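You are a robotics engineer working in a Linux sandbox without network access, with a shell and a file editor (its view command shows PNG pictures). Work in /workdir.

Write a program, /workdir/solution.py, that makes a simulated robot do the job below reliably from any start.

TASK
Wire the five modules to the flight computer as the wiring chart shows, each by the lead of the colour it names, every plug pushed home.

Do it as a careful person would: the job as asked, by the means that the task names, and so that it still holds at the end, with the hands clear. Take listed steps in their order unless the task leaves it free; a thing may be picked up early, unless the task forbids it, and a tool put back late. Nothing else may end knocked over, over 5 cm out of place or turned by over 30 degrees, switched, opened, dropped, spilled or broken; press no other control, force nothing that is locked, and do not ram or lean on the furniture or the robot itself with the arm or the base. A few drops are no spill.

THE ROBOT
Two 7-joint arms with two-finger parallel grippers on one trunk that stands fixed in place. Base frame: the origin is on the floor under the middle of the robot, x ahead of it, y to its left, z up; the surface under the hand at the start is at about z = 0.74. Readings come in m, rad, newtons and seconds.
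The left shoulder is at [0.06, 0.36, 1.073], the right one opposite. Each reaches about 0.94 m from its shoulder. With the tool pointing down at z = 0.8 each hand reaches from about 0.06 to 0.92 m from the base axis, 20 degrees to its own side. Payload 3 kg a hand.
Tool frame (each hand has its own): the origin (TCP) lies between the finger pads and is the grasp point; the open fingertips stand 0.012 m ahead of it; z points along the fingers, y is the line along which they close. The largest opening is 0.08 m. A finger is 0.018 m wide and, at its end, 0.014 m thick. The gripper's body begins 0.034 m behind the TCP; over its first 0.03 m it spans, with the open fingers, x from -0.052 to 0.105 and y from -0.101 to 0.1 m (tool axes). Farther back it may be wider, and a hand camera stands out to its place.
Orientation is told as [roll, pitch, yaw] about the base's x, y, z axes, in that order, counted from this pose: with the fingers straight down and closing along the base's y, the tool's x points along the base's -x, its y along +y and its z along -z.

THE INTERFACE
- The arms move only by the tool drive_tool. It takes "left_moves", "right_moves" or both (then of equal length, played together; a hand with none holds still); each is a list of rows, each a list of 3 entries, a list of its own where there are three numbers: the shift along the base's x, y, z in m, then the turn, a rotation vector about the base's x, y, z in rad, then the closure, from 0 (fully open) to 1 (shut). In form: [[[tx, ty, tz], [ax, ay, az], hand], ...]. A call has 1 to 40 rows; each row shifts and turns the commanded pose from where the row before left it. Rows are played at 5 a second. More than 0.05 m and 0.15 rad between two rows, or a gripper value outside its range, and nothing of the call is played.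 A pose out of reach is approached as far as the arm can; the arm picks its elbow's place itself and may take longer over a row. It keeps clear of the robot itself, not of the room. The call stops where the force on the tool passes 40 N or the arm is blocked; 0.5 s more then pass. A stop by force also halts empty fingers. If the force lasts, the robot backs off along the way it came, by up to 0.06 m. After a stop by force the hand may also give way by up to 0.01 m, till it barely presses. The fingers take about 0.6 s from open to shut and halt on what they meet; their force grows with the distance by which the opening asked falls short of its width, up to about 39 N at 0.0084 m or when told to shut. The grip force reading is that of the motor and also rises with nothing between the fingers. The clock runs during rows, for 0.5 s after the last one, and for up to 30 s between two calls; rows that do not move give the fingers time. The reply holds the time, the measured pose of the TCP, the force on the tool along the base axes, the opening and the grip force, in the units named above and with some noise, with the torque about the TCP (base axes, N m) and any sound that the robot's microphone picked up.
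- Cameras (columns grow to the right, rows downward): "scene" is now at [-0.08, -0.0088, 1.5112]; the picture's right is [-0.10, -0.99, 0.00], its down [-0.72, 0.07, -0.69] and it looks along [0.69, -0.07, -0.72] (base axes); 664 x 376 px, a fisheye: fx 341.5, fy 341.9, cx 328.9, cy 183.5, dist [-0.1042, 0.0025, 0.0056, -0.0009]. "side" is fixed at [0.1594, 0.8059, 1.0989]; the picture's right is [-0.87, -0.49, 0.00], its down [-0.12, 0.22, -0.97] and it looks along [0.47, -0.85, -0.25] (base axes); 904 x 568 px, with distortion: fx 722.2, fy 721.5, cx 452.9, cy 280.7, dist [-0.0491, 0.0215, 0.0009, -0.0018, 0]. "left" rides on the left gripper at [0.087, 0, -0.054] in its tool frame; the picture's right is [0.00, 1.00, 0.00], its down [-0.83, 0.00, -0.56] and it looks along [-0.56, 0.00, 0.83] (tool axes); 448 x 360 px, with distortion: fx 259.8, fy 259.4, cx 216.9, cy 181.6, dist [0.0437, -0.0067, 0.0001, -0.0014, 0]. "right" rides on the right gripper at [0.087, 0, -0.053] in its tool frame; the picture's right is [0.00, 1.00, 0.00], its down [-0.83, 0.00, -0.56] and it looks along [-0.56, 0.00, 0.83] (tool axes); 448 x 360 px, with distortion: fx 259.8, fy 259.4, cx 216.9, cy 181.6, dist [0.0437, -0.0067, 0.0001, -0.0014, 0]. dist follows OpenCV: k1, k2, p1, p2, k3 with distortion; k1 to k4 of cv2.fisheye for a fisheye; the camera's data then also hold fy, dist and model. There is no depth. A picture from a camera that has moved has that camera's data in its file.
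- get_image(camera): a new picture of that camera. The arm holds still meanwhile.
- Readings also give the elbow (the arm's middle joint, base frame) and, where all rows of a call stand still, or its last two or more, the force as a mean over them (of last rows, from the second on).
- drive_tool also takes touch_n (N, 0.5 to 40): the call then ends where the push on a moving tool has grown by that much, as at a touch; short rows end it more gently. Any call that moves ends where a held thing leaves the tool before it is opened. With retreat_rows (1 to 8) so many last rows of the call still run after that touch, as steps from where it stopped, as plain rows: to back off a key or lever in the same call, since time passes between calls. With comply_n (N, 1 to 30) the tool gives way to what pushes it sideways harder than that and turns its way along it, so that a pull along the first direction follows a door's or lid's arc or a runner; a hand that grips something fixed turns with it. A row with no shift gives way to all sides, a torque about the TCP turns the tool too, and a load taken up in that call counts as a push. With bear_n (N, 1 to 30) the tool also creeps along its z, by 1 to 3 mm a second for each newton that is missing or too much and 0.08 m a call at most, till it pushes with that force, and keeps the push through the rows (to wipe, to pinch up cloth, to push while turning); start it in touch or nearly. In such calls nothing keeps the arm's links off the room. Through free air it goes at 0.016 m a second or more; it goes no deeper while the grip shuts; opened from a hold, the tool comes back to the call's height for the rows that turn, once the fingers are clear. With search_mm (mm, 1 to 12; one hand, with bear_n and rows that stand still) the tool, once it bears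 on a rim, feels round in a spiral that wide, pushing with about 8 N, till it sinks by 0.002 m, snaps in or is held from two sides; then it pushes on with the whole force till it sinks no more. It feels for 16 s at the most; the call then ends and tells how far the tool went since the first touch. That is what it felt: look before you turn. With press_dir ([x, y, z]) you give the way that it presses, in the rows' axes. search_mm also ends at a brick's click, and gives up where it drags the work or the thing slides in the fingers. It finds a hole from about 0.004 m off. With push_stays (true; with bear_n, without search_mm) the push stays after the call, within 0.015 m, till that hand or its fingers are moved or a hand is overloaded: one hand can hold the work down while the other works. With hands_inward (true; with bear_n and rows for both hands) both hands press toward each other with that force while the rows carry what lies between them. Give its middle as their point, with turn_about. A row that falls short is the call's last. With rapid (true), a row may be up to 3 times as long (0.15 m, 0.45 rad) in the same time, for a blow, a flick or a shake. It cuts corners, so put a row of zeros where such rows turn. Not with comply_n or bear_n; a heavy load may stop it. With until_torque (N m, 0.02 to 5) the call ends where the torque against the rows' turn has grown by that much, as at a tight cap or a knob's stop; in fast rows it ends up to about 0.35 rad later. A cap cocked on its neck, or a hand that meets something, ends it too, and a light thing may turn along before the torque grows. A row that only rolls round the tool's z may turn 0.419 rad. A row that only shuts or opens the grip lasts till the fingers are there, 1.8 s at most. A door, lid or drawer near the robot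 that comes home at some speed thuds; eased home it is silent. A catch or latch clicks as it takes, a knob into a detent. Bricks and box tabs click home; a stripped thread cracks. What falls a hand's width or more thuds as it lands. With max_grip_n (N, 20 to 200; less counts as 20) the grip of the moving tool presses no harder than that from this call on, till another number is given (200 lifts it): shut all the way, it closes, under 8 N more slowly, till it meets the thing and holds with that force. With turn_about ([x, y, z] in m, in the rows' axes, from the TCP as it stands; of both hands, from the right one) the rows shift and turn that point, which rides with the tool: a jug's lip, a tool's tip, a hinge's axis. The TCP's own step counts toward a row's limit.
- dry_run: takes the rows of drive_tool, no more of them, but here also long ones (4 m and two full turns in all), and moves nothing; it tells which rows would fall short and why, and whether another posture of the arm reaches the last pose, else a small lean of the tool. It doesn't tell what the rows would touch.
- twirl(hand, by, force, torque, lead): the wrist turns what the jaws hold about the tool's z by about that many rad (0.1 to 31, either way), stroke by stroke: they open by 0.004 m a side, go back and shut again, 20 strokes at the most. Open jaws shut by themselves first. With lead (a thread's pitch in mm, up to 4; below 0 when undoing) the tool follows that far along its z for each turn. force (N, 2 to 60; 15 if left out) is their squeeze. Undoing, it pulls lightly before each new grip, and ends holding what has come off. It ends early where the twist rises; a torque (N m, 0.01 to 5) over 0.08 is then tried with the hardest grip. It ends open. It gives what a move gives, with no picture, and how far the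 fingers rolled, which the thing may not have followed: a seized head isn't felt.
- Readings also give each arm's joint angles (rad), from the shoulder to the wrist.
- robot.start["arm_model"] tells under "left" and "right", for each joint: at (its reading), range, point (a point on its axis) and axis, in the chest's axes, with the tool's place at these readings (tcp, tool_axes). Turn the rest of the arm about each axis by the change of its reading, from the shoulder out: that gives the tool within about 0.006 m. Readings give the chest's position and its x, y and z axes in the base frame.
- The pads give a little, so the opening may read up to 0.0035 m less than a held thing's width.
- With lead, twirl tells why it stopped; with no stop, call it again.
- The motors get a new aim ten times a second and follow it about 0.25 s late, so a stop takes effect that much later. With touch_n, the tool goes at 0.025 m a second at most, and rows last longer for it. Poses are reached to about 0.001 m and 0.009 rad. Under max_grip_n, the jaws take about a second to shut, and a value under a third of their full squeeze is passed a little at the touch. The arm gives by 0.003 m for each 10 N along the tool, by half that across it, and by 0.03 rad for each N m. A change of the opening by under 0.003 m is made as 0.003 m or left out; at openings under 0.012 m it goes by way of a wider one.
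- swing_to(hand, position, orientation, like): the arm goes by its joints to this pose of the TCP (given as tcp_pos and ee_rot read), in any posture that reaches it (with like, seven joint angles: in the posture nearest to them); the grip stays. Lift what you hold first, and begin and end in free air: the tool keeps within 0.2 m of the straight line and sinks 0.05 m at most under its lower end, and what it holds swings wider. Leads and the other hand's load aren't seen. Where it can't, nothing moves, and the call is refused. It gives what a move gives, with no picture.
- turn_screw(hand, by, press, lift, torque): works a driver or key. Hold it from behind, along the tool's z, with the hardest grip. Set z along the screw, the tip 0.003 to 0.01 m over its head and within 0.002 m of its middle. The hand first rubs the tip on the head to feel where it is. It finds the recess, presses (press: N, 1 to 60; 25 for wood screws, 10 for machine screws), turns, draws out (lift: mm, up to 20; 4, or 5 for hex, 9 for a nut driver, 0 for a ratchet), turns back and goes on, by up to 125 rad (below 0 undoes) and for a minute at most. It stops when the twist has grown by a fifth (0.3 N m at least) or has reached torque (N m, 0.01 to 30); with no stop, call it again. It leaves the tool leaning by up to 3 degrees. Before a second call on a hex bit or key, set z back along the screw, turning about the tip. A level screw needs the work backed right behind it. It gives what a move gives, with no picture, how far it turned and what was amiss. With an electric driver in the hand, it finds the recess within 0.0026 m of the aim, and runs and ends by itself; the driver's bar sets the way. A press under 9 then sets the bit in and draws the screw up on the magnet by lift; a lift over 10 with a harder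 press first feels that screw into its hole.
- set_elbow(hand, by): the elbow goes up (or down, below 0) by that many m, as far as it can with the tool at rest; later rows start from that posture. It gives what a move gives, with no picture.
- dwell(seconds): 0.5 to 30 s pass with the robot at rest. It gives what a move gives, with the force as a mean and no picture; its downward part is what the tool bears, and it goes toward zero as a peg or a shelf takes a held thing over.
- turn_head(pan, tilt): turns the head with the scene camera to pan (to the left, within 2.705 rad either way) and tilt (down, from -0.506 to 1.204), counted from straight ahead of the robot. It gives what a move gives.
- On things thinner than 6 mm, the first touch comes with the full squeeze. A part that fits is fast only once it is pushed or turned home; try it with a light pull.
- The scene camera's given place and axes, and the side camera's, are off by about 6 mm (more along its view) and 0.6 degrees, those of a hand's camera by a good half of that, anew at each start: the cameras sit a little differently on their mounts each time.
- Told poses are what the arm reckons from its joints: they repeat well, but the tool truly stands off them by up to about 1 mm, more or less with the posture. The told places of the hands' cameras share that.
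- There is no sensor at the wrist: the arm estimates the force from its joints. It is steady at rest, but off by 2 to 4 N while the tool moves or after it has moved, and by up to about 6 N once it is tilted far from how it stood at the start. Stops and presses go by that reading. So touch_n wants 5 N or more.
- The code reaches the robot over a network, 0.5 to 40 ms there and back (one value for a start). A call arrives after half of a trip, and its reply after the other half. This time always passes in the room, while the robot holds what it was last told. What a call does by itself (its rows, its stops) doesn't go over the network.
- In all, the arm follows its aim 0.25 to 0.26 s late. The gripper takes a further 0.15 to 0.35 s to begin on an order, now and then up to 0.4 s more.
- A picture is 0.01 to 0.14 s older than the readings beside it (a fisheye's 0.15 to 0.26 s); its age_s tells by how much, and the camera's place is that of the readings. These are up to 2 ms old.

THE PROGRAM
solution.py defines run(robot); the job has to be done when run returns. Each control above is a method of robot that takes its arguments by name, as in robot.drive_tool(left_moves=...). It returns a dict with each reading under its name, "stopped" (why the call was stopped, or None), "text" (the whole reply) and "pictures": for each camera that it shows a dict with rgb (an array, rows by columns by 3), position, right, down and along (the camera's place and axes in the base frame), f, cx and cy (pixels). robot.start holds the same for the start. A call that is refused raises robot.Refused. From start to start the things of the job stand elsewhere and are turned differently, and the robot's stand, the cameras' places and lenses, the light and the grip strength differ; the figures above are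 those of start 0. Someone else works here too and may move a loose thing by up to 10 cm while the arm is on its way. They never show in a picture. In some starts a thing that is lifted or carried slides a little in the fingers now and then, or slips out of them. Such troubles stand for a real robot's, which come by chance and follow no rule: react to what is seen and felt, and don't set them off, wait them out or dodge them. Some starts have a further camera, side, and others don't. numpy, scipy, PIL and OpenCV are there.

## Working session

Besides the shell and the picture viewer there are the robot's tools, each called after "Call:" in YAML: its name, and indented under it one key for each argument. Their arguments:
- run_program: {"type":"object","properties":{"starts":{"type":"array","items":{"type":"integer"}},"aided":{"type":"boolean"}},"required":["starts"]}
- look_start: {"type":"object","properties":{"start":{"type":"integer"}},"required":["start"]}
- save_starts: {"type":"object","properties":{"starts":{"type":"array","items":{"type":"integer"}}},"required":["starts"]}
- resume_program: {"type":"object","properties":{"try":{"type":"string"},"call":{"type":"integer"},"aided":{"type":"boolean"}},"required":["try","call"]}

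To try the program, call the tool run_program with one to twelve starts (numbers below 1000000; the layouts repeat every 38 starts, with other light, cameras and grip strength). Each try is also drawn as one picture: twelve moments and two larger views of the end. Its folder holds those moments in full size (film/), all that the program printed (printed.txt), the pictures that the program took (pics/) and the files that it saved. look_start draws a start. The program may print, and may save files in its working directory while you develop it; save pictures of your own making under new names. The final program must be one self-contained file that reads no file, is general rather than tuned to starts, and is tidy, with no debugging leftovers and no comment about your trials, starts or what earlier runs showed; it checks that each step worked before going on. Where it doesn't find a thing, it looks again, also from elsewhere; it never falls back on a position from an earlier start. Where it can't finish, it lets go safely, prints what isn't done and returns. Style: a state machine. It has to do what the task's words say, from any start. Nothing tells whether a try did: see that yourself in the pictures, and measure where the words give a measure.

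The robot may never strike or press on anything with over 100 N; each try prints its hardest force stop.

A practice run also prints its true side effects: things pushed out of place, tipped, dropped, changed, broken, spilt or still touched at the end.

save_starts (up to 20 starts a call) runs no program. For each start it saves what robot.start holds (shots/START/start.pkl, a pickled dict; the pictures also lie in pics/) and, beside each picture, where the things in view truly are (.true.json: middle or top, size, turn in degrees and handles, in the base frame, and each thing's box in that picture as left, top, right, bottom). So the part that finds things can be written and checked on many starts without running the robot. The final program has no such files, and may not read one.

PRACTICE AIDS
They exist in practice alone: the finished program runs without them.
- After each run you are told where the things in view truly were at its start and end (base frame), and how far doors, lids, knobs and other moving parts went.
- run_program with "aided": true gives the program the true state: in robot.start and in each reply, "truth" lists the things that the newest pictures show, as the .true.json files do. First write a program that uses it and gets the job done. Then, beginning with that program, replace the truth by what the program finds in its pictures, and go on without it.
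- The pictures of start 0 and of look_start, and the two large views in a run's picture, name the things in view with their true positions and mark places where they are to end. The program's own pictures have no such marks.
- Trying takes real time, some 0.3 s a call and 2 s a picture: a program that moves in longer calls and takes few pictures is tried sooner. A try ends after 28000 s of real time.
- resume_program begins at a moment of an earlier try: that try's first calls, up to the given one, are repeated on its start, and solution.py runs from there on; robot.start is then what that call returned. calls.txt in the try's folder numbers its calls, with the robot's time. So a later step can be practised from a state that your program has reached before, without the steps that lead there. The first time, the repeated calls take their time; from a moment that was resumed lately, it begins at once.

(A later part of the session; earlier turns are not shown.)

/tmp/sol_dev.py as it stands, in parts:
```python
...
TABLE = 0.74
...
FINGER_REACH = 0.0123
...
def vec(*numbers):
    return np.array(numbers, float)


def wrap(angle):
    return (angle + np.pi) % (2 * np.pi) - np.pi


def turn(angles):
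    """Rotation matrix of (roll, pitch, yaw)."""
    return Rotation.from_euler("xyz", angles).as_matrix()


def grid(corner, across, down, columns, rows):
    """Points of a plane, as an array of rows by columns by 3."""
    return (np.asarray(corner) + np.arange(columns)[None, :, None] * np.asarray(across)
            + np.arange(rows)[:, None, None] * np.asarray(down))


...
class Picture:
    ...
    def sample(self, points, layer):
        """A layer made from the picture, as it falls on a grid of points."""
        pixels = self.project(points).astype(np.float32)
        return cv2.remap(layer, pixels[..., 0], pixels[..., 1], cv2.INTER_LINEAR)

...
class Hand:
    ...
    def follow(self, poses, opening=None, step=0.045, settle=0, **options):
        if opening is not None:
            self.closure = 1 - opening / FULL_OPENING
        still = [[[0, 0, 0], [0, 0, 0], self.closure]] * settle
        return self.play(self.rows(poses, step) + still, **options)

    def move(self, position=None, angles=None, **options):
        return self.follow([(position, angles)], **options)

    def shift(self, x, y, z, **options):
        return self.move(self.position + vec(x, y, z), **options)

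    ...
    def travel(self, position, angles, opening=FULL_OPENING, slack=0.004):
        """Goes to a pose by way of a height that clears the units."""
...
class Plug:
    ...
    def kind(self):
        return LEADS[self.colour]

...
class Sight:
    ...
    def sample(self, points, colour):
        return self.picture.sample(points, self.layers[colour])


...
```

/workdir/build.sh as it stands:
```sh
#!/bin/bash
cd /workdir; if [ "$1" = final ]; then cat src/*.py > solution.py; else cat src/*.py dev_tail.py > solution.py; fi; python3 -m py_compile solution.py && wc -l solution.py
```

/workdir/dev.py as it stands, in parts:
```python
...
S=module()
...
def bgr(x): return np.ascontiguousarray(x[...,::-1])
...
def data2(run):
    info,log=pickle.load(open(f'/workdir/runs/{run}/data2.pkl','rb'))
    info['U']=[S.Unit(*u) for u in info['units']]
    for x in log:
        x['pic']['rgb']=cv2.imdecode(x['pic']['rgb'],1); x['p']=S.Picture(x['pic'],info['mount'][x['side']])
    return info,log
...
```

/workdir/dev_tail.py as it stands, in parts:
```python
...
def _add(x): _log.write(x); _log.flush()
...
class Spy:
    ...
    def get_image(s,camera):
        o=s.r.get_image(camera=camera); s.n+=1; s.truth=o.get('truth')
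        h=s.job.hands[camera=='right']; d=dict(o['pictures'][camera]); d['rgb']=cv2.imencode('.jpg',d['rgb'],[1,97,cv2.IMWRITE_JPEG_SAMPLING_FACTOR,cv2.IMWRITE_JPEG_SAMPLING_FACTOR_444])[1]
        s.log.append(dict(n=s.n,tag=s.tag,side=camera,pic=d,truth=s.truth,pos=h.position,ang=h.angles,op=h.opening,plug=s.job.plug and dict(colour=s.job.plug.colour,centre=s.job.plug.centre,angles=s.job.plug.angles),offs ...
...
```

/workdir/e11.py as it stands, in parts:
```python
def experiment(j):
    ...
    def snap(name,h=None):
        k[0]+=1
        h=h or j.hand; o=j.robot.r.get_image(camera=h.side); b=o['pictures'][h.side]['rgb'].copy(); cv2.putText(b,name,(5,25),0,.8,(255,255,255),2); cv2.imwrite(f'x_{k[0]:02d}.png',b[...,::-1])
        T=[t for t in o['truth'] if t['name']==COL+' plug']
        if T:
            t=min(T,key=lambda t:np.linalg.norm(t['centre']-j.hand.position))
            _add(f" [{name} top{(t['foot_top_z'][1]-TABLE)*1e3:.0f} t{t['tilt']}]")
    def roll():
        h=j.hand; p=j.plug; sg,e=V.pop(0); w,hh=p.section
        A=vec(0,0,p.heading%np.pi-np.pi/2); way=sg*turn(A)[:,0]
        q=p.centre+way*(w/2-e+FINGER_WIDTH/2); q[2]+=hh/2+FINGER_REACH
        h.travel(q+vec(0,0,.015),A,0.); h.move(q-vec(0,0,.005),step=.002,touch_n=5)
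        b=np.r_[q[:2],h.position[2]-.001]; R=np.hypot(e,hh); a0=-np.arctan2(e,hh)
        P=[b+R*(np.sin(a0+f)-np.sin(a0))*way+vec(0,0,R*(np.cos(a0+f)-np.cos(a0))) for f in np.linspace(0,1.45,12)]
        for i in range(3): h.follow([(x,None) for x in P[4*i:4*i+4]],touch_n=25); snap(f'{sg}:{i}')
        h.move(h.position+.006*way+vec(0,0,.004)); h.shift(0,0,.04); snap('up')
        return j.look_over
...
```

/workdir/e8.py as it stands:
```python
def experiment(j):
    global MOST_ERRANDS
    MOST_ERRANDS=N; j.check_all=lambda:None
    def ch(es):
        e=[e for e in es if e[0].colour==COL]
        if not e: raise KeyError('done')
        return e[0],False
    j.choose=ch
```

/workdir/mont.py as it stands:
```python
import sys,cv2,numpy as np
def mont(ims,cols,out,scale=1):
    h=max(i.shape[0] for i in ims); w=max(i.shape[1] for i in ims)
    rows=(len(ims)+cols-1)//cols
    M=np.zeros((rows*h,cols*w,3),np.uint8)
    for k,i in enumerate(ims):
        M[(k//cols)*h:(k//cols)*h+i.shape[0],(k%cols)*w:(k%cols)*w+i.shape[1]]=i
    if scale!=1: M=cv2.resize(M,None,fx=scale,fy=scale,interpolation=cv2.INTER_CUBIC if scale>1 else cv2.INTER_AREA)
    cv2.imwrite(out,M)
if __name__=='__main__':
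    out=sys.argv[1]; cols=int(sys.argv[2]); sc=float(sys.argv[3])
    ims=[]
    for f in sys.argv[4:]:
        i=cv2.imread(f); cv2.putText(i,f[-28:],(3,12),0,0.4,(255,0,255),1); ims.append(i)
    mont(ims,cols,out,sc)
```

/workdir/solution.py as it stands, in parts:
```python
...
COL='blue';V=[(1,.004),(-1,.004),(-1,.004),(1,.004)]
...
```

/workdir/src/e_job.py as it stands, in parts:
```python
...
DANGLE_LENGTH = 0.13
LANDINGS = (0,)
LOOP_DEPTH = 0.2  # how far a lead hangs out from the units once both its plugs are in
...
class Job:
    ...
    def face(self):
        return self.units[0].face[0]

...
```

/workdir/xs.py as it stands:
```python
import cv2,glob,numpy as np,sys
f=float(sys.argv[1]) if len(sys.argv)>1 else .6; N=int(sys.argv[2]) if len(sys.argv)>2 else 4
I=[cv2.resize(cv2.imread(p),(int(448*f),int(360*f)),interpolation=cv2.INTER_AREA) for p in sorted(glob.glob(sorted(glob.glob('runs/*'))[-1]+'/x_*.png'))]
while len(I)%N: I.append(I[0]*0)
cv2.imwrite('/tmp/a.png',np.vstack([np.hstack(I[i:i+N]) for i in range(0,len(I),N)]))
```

View /tmp/a.png

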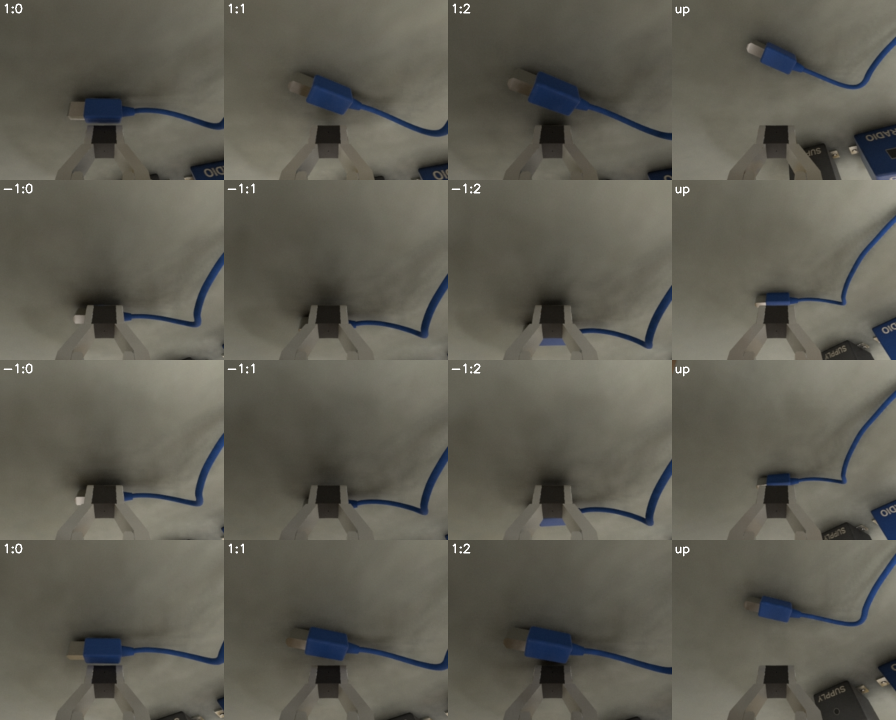

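```bash
cd /workdir
cat > e12.py <<'E'
def experiment(j):
    global MOST_ERRANDS
    MOST_ERRANDS=len(V)+1; j.check_all=lambda:None
    j.choose=lambda es:(next(e for e in es if e[0].colour==COL),False)
    de=j.decide; k=[0]
    def snap(name,h=None):
        k[0]+=1
        h=h or j.hand; o=j.robot.r.get_image(camera=h.side); b=o['pictures'][h.side]['rgb'].copy(); cv2.putText(b,name,(5,25),0,.8,(255,255,255),2); cv2.imwrite(f'x_{k[0]:02d}.png',b[...,::-1])
        T=[t for t in o['truth'] if t['name']==COL+' plug']
        if T:
            t=min(T,key=lambda t:np.linalg.norm(t['centre']-j.hand.position))
            _add(f" [{name} top{(t['foot_top_z'][1]-TABLE)*1e3:.0f}]")
    def roll():
        h=j.hand; p=j.plug; sg,p0=V.pop(0); w,hh=sorted((p.kind.width,p.kind.height))
        yaw=wrap(p.heading%np.pi-np.pi/2+(sg<0)*np.pi); way=turn((0,0,yaw))[:,0]
        base=np.r_[p.centre[:2],TABLE]+way*w/2
        edge=vec(-w+.001,0,hh) if p0 else vec(-w/2-.009,0,hh)
        def pose(f,press,pitch=None):
            pitch=p0+f if pitch is None else pitch
            c=turn((0,f,0))@edge-vec(0,0,press)+turn((0,pitch,0))@vec(.009,0,FINGER_REACH)
            return base+turn((0,0,yaw))@c,(0,pitch,yaw)
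        q,A=pose(0,0)
        h.travel(q+vec(0,0,.015),A,0.); h.move(q-vec(0,0,.005),step=.002,touch_n=5); dz=q[2]-h.position[2]+.0012
        F=np.linspace(0,.9-p0,12); P=[pose(f,dz) for f in F]+[pose(f,dz,.9) for f in np.linspace(F[-1],1.45,5)[1:]]
        for i in range(4): h.follow(P[4*i:4*i+4],touch_n=25); snap(f'{sg}:{i}')
        h.move(h.position+.004*way+vec(0,0,.006)); h.shift(0,0,.04); snap('up'); h.move(h.position+vec(0,0,.05),(0,0,yaw))
        return j.look_over
    j.decide=lambda: roll if V else None
E
python3 exp.py 026_start12 496 "COL='blue';V=[(1,0),(-1,0),(1,0),(-1,0)]
$(cat e12.py)"
```

```text
(no output)
```

Call:
resume_program:
  try: "026_start12"
  call: 496
  aided: true

```text
start 12: the program ran to its end; ended at 1101 s after 115 calls; force stops 1, the hardest at 40 N; side effects: none; picture: runs/040_start12/film.png
truly, at the start (base frame, m): white lead middle [0.607, 0.022, 0.743]; white plug middle [0.654, 0.259, 0.746], turned -11.0 degrees; white plug middle [0.561, -0.214, 0.746], turned 169.0 degrees; green lead middle [0.467, 0.058, 0.743]; green plug middle [0.482, 0.297, 0.746], turned -4.0 degrees; green plug middle [0.451, -0.183, 0.746], turned 176.0 degrees; yellow lead middle [0.531, -0.068, 0.743]; yellow plug middle [0.504, 0.171, 0.746], turned 7.0 degrees; yellow plug middle [0.558, -0.306, 0.746], turned -173.0 degrees; blue lead middle [0.644, -0.174, 0.743]; blue plug middle [0.64, 0.069, 0.747], turned 1.0 degrees; blue plug middle [0.647, -0.416, 0.747], turned -179.0 degrees; red lead middle [0.469, -0.193, 0.743]; red plug middle [0.498, 0.046, 0.746], turned -7.0 degrees; red plug middle [0.439, -0.432, 0.746], turned 173.0 degrees; wiring chart middle [0.851, -0.018, 0.885], turned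 -89.0 degrees
truly, at the end (base frame, m): white lead middle [0.626, 0.108, 0.756]; white plug middle [0.67, 0.285, 0.774], turned -90.0 degrees; white plug middle [0.67, 0.029, 0.775], turned -90.0 degrees; green lead middle [0.516, 0.082, 0.751]; green plug middle [0.481, 0.306, 0.746], turned -10.0 degrees; green plug middle [0.67, -0.059, 0.774], turned -90.0 degrees; yellow lead middle [0.564, -0.068, 0.754]; yellow plug middle [0.67, 0.073, 0.774], turned -90.0 degrees; yellow plug middle [0.67, -0.205, 0.775], turned -90.0 degrees; blue lead middle [0.568, -0.177, 0.752]; blue plug middle [0.672, -0.015, 0.774], turned -90.0 degrees; blue plug middle [0.526, -0.368, 0.748], turned -59.0 degrees; red lead middle [0.569, -0.032, 0.758]; red plug middle [0.671, -0.102, 0.774], turned -92.0 degrees; red plug middle [0.469, -0.168, 0.746], turned 170.0 degrees
Not done: the red lead is not plugged into its module; the blue lead is not plugged into its module; the green lead is not plugged into its module
t 1101 {'look_over': 5}

c0 blue M D141 y-364 r(-88 2 -117) <Tz28.5> [1:0 top19] [1:1 top22] [1:2 top16] [1:3 top16] [up top16] ~
c22 blue M D154 y-352 r(-86 -0 -146) <Tz28.7> <the force on the tool z29.4> [-1:0 top16] [-1:1 top16] [-1:2 top16] [-1:3 top16] [up top16] ~
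c43 blue M D154 y-353 r(3 0 -149) sc0.61 <Tz28.8> [1:0 top19] [1:1 top19] [1:2 top16] [1:3 top16] [up top16]
c64 blue M D156 y-353 r(6 0 -154) <Tz28.7> [-1:0 top16] [-1:1 top16] [-1:2 top16] [-1:3 top16] [up top16]
c84 blue M D157 y-353 r(4 0 -155)
Not done: the red lead is not plugged into its module; the blue lead is not plugged into its module; the green lead is not plugged into its module
```

```bash
cd /workdir && python3 xs.py .5 5
```

```text
(no output)
```

View /tmp/a.png

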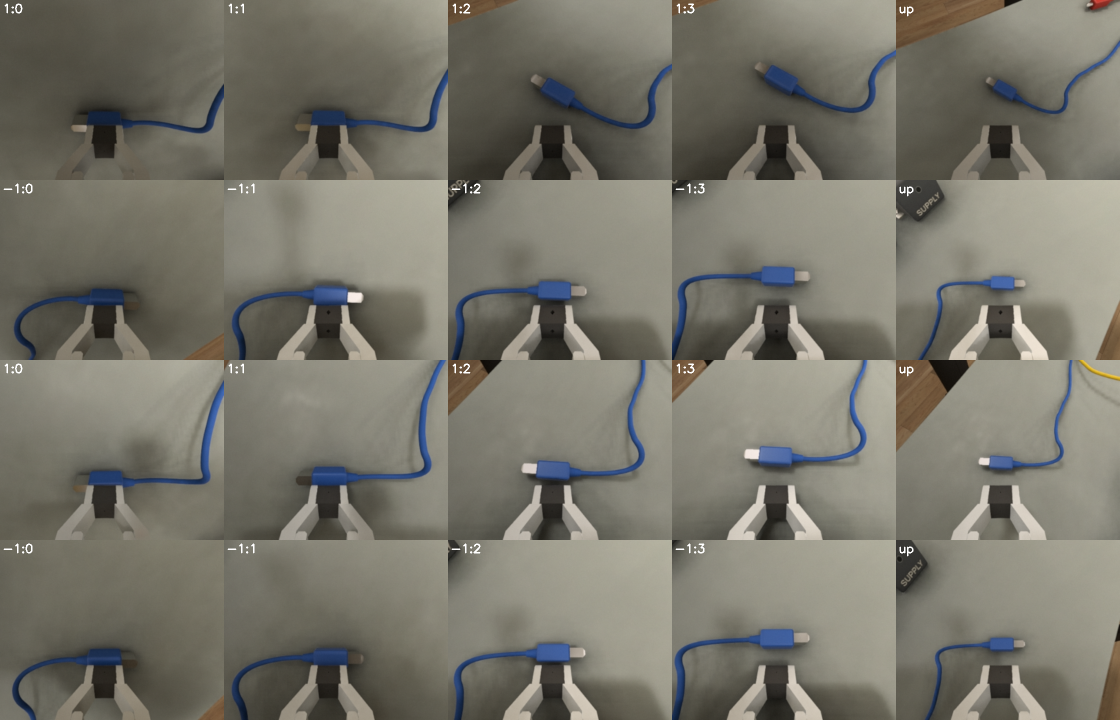

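```bash
cd /workdir
python3 exp.py 026_start12 496 "COL='blue';N=8;LANDINGS=(1.5,1.5,-1.5,-1.5)
$(cat e8.py)"
```

```text
(no output)
```

Call:
resume_program:
  try: "026_start12"
  call: 496
  aided: true

```text
start 12: the program ran to its end; ended at 1193 s after 134 calls; force stops 0; side effects: none; picture: runs/041_start12/film.png
truly, at the start (base frame, m): white lead middle [0.607, 0.022, 0.743]; white plug middle [0.654, 0.259, 0.746], turned -11.0 degrees; white plug middle [0.561, -0.214, 0.746], turned 169.0 degrees; green lead middle [0.467, 0.058, 0.743]; green plug middle [0.482, 0.297, 0.746], turned -4.0 degrees; green plug middle [0.451, -0.183, 0.746], turned 176.0 degrees; yellow lead middle [0.531, -0.068, 0.743]; yellow plug middle [0.504, 0.171, 0.746], turned 7.0 degrees; yellow plug middle [0.558, -0.306, 0.746], turned -173.0 degrees; blue lead middle [0.644, -0.174, 0.743]; blue plug middle [0.64, 0.069, 0.747], turned 1.0 degrees; blue plug middle [0.647, -0.416, 0.747], turned -179.0 degrees; red lead middle [0.469, -0.193, 0.743]; red plug middle [0.498, 0.046, 0.746], turned -7.0 degrees; red plug middle [0.439, -0.432, 0.746], turned 173.0 degrees; wiring chart middle [0.851, -0.018, 0.885], turned -89.0 degrees
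truly, at the end (base frame, m): white lead middle [0.632, 0.107, 0.757]; white plug middle [0.67, 0.285, 0.774], turned -90.0 degrees; white plug middle [0.67, 0.029, 0.775], turned -89.0 degrees; green lead middle [0.523, 0.074, 0.751]; green plug middle [0.481, 0.299, 0.746], turned 4.0 degrees; green plug middle [0.67, -0.059, 0.775], turned -90.0 degrees; yellow lead middle [0.564, -0.069, 0.756]; yellow plug middle [0.67, 0.073, 0.774], turned -90.0 degrees; yellow plug middle [0.67, -0.205, 0.774], turned -90.0 degrees; blue lead middle [0.575, -0.176, 0.767]; blue plug middle [0.67, -0.017, 0.774], turned -84.0 degrees; blue plug middle [0.673, -0.305, 0.774], turned 90.0 degrees; red lead middle [0.57, -0.033, 0.758]; red plug middle [0.671, -0.102, 0.774], turned -92.0 degrees; red plug middle [0.469, -0.167, 0.746], turned 169.0 degrees; wiring chart middle [0.851, -0.018, 0.885], turned -89.0 degrees
Traceback (most recent call last):
  File "solution.py", line 1414, in run
    try: j.run()
         ~~~~~^^
  File "solution.py", line 875, in run
    state = state()
  File "solution.py", line 1387, in g
    try: nxt=f(j); return nxt
             ~^^^
  File "solution.py", line 996, in look_over
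    (self.plug, self.socket), self.parking = self.choose(errands)
                                             ~~~~~~~~~~~^^^^^^^^^
  File "solution.py", line 1433, in ch
    if not e: raise KeyError('done')
              ^^^^^^^^^^^^^^^^^^^^^^
KeyError: 'done'

t 1193 {'look_over': 7, 'put_down': 3, 'dangle': 2, 'push_home': 1}

c0 blue M D141 y-364 r(-88 0 -117) | gD op-1.5 | PUT_DOWN <Tz17.1> ~
c22 blue M D141 y-365 r(-87 1 -119) | DANGLE ~
c44 blue M D162 y-311 r(81 -0 157) top3 | gD op-1.5 | PUT_DOWN
c65 blue M D139 y-361 r(0 -1 -179) | gD back op-1.5 | PUT_DOWN
c85 blue M D133 y-361 r(-89 1 -115) | DANGLE <Tz140.7> <Tz93.1>
c105 blue M D150 y-314 r(4 -1 -128) | gD <T(-5.3 -0.1 -0.1)> < snap(0.0 0.0 0.0)>
```

```bash
cd /workdir
sed -i 's/^LANDINGS = (0,)/LANDINGS = (1.5, -1.5, -1.5, 1.5)/' src/e_job.py
python3 - <<'E'
from dev import *
I=[]
for run in ('026_start17','026_start1','026_start21','026_start28'):
    info,log=data2(run); L=[x for x in log if x['tag']=='look_over'][:3]; face=info['U'][0].face; step=.002
    pts=S.grid(S.vec(face[0]+.1,face[1]+.65,S.TABLE),(0,-step,0),(-step,0,0),int(1.4/step),int(.46/step))
    W=[x['p'].sample(pts,x['p'].clear)/np.linalg.norm(pts-x['p'].place,axis=2)**30 for x in L]
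    k=np.argmax(W,0); A=np.array([x['p'].sample(pts,bgr(x['p'].rgb)) for x in L]); t=np.take_along_axis(A,k[None,...,None],0)[0].copy()
    for y in range(-700,651,100): cv2.putText(t,str(y//100),(int((650-y)/2)-5,225),0,.4,(0,255,0),1); cv2.line(t,(int((650-y)/2),205),(int((650-y)/2),212),(0,255,0))
    cv2.putText(t,str(face.round(3)),(3,15),0,.45,(0,255,0),1); I.append(t)
cv2.imwrite('/tmp/a.png',np.vstack([np.hstack(I[:2]),np.hstack(I[2:])]))
E
ls shots | wc -l; ls shots/0 shots/0/pics 2>/dev/null | head -20
```

```text
38
shots/0:
pics
start.pkl

shots/0/pics:
000_left.json
000_left.png
000_left.true.json
000_right.json
000_right.png
000_right.true.json
000_scene.json
000_scene.png
000_scene.true.json
000_side.json
000_side.png
000_side.true.json
```

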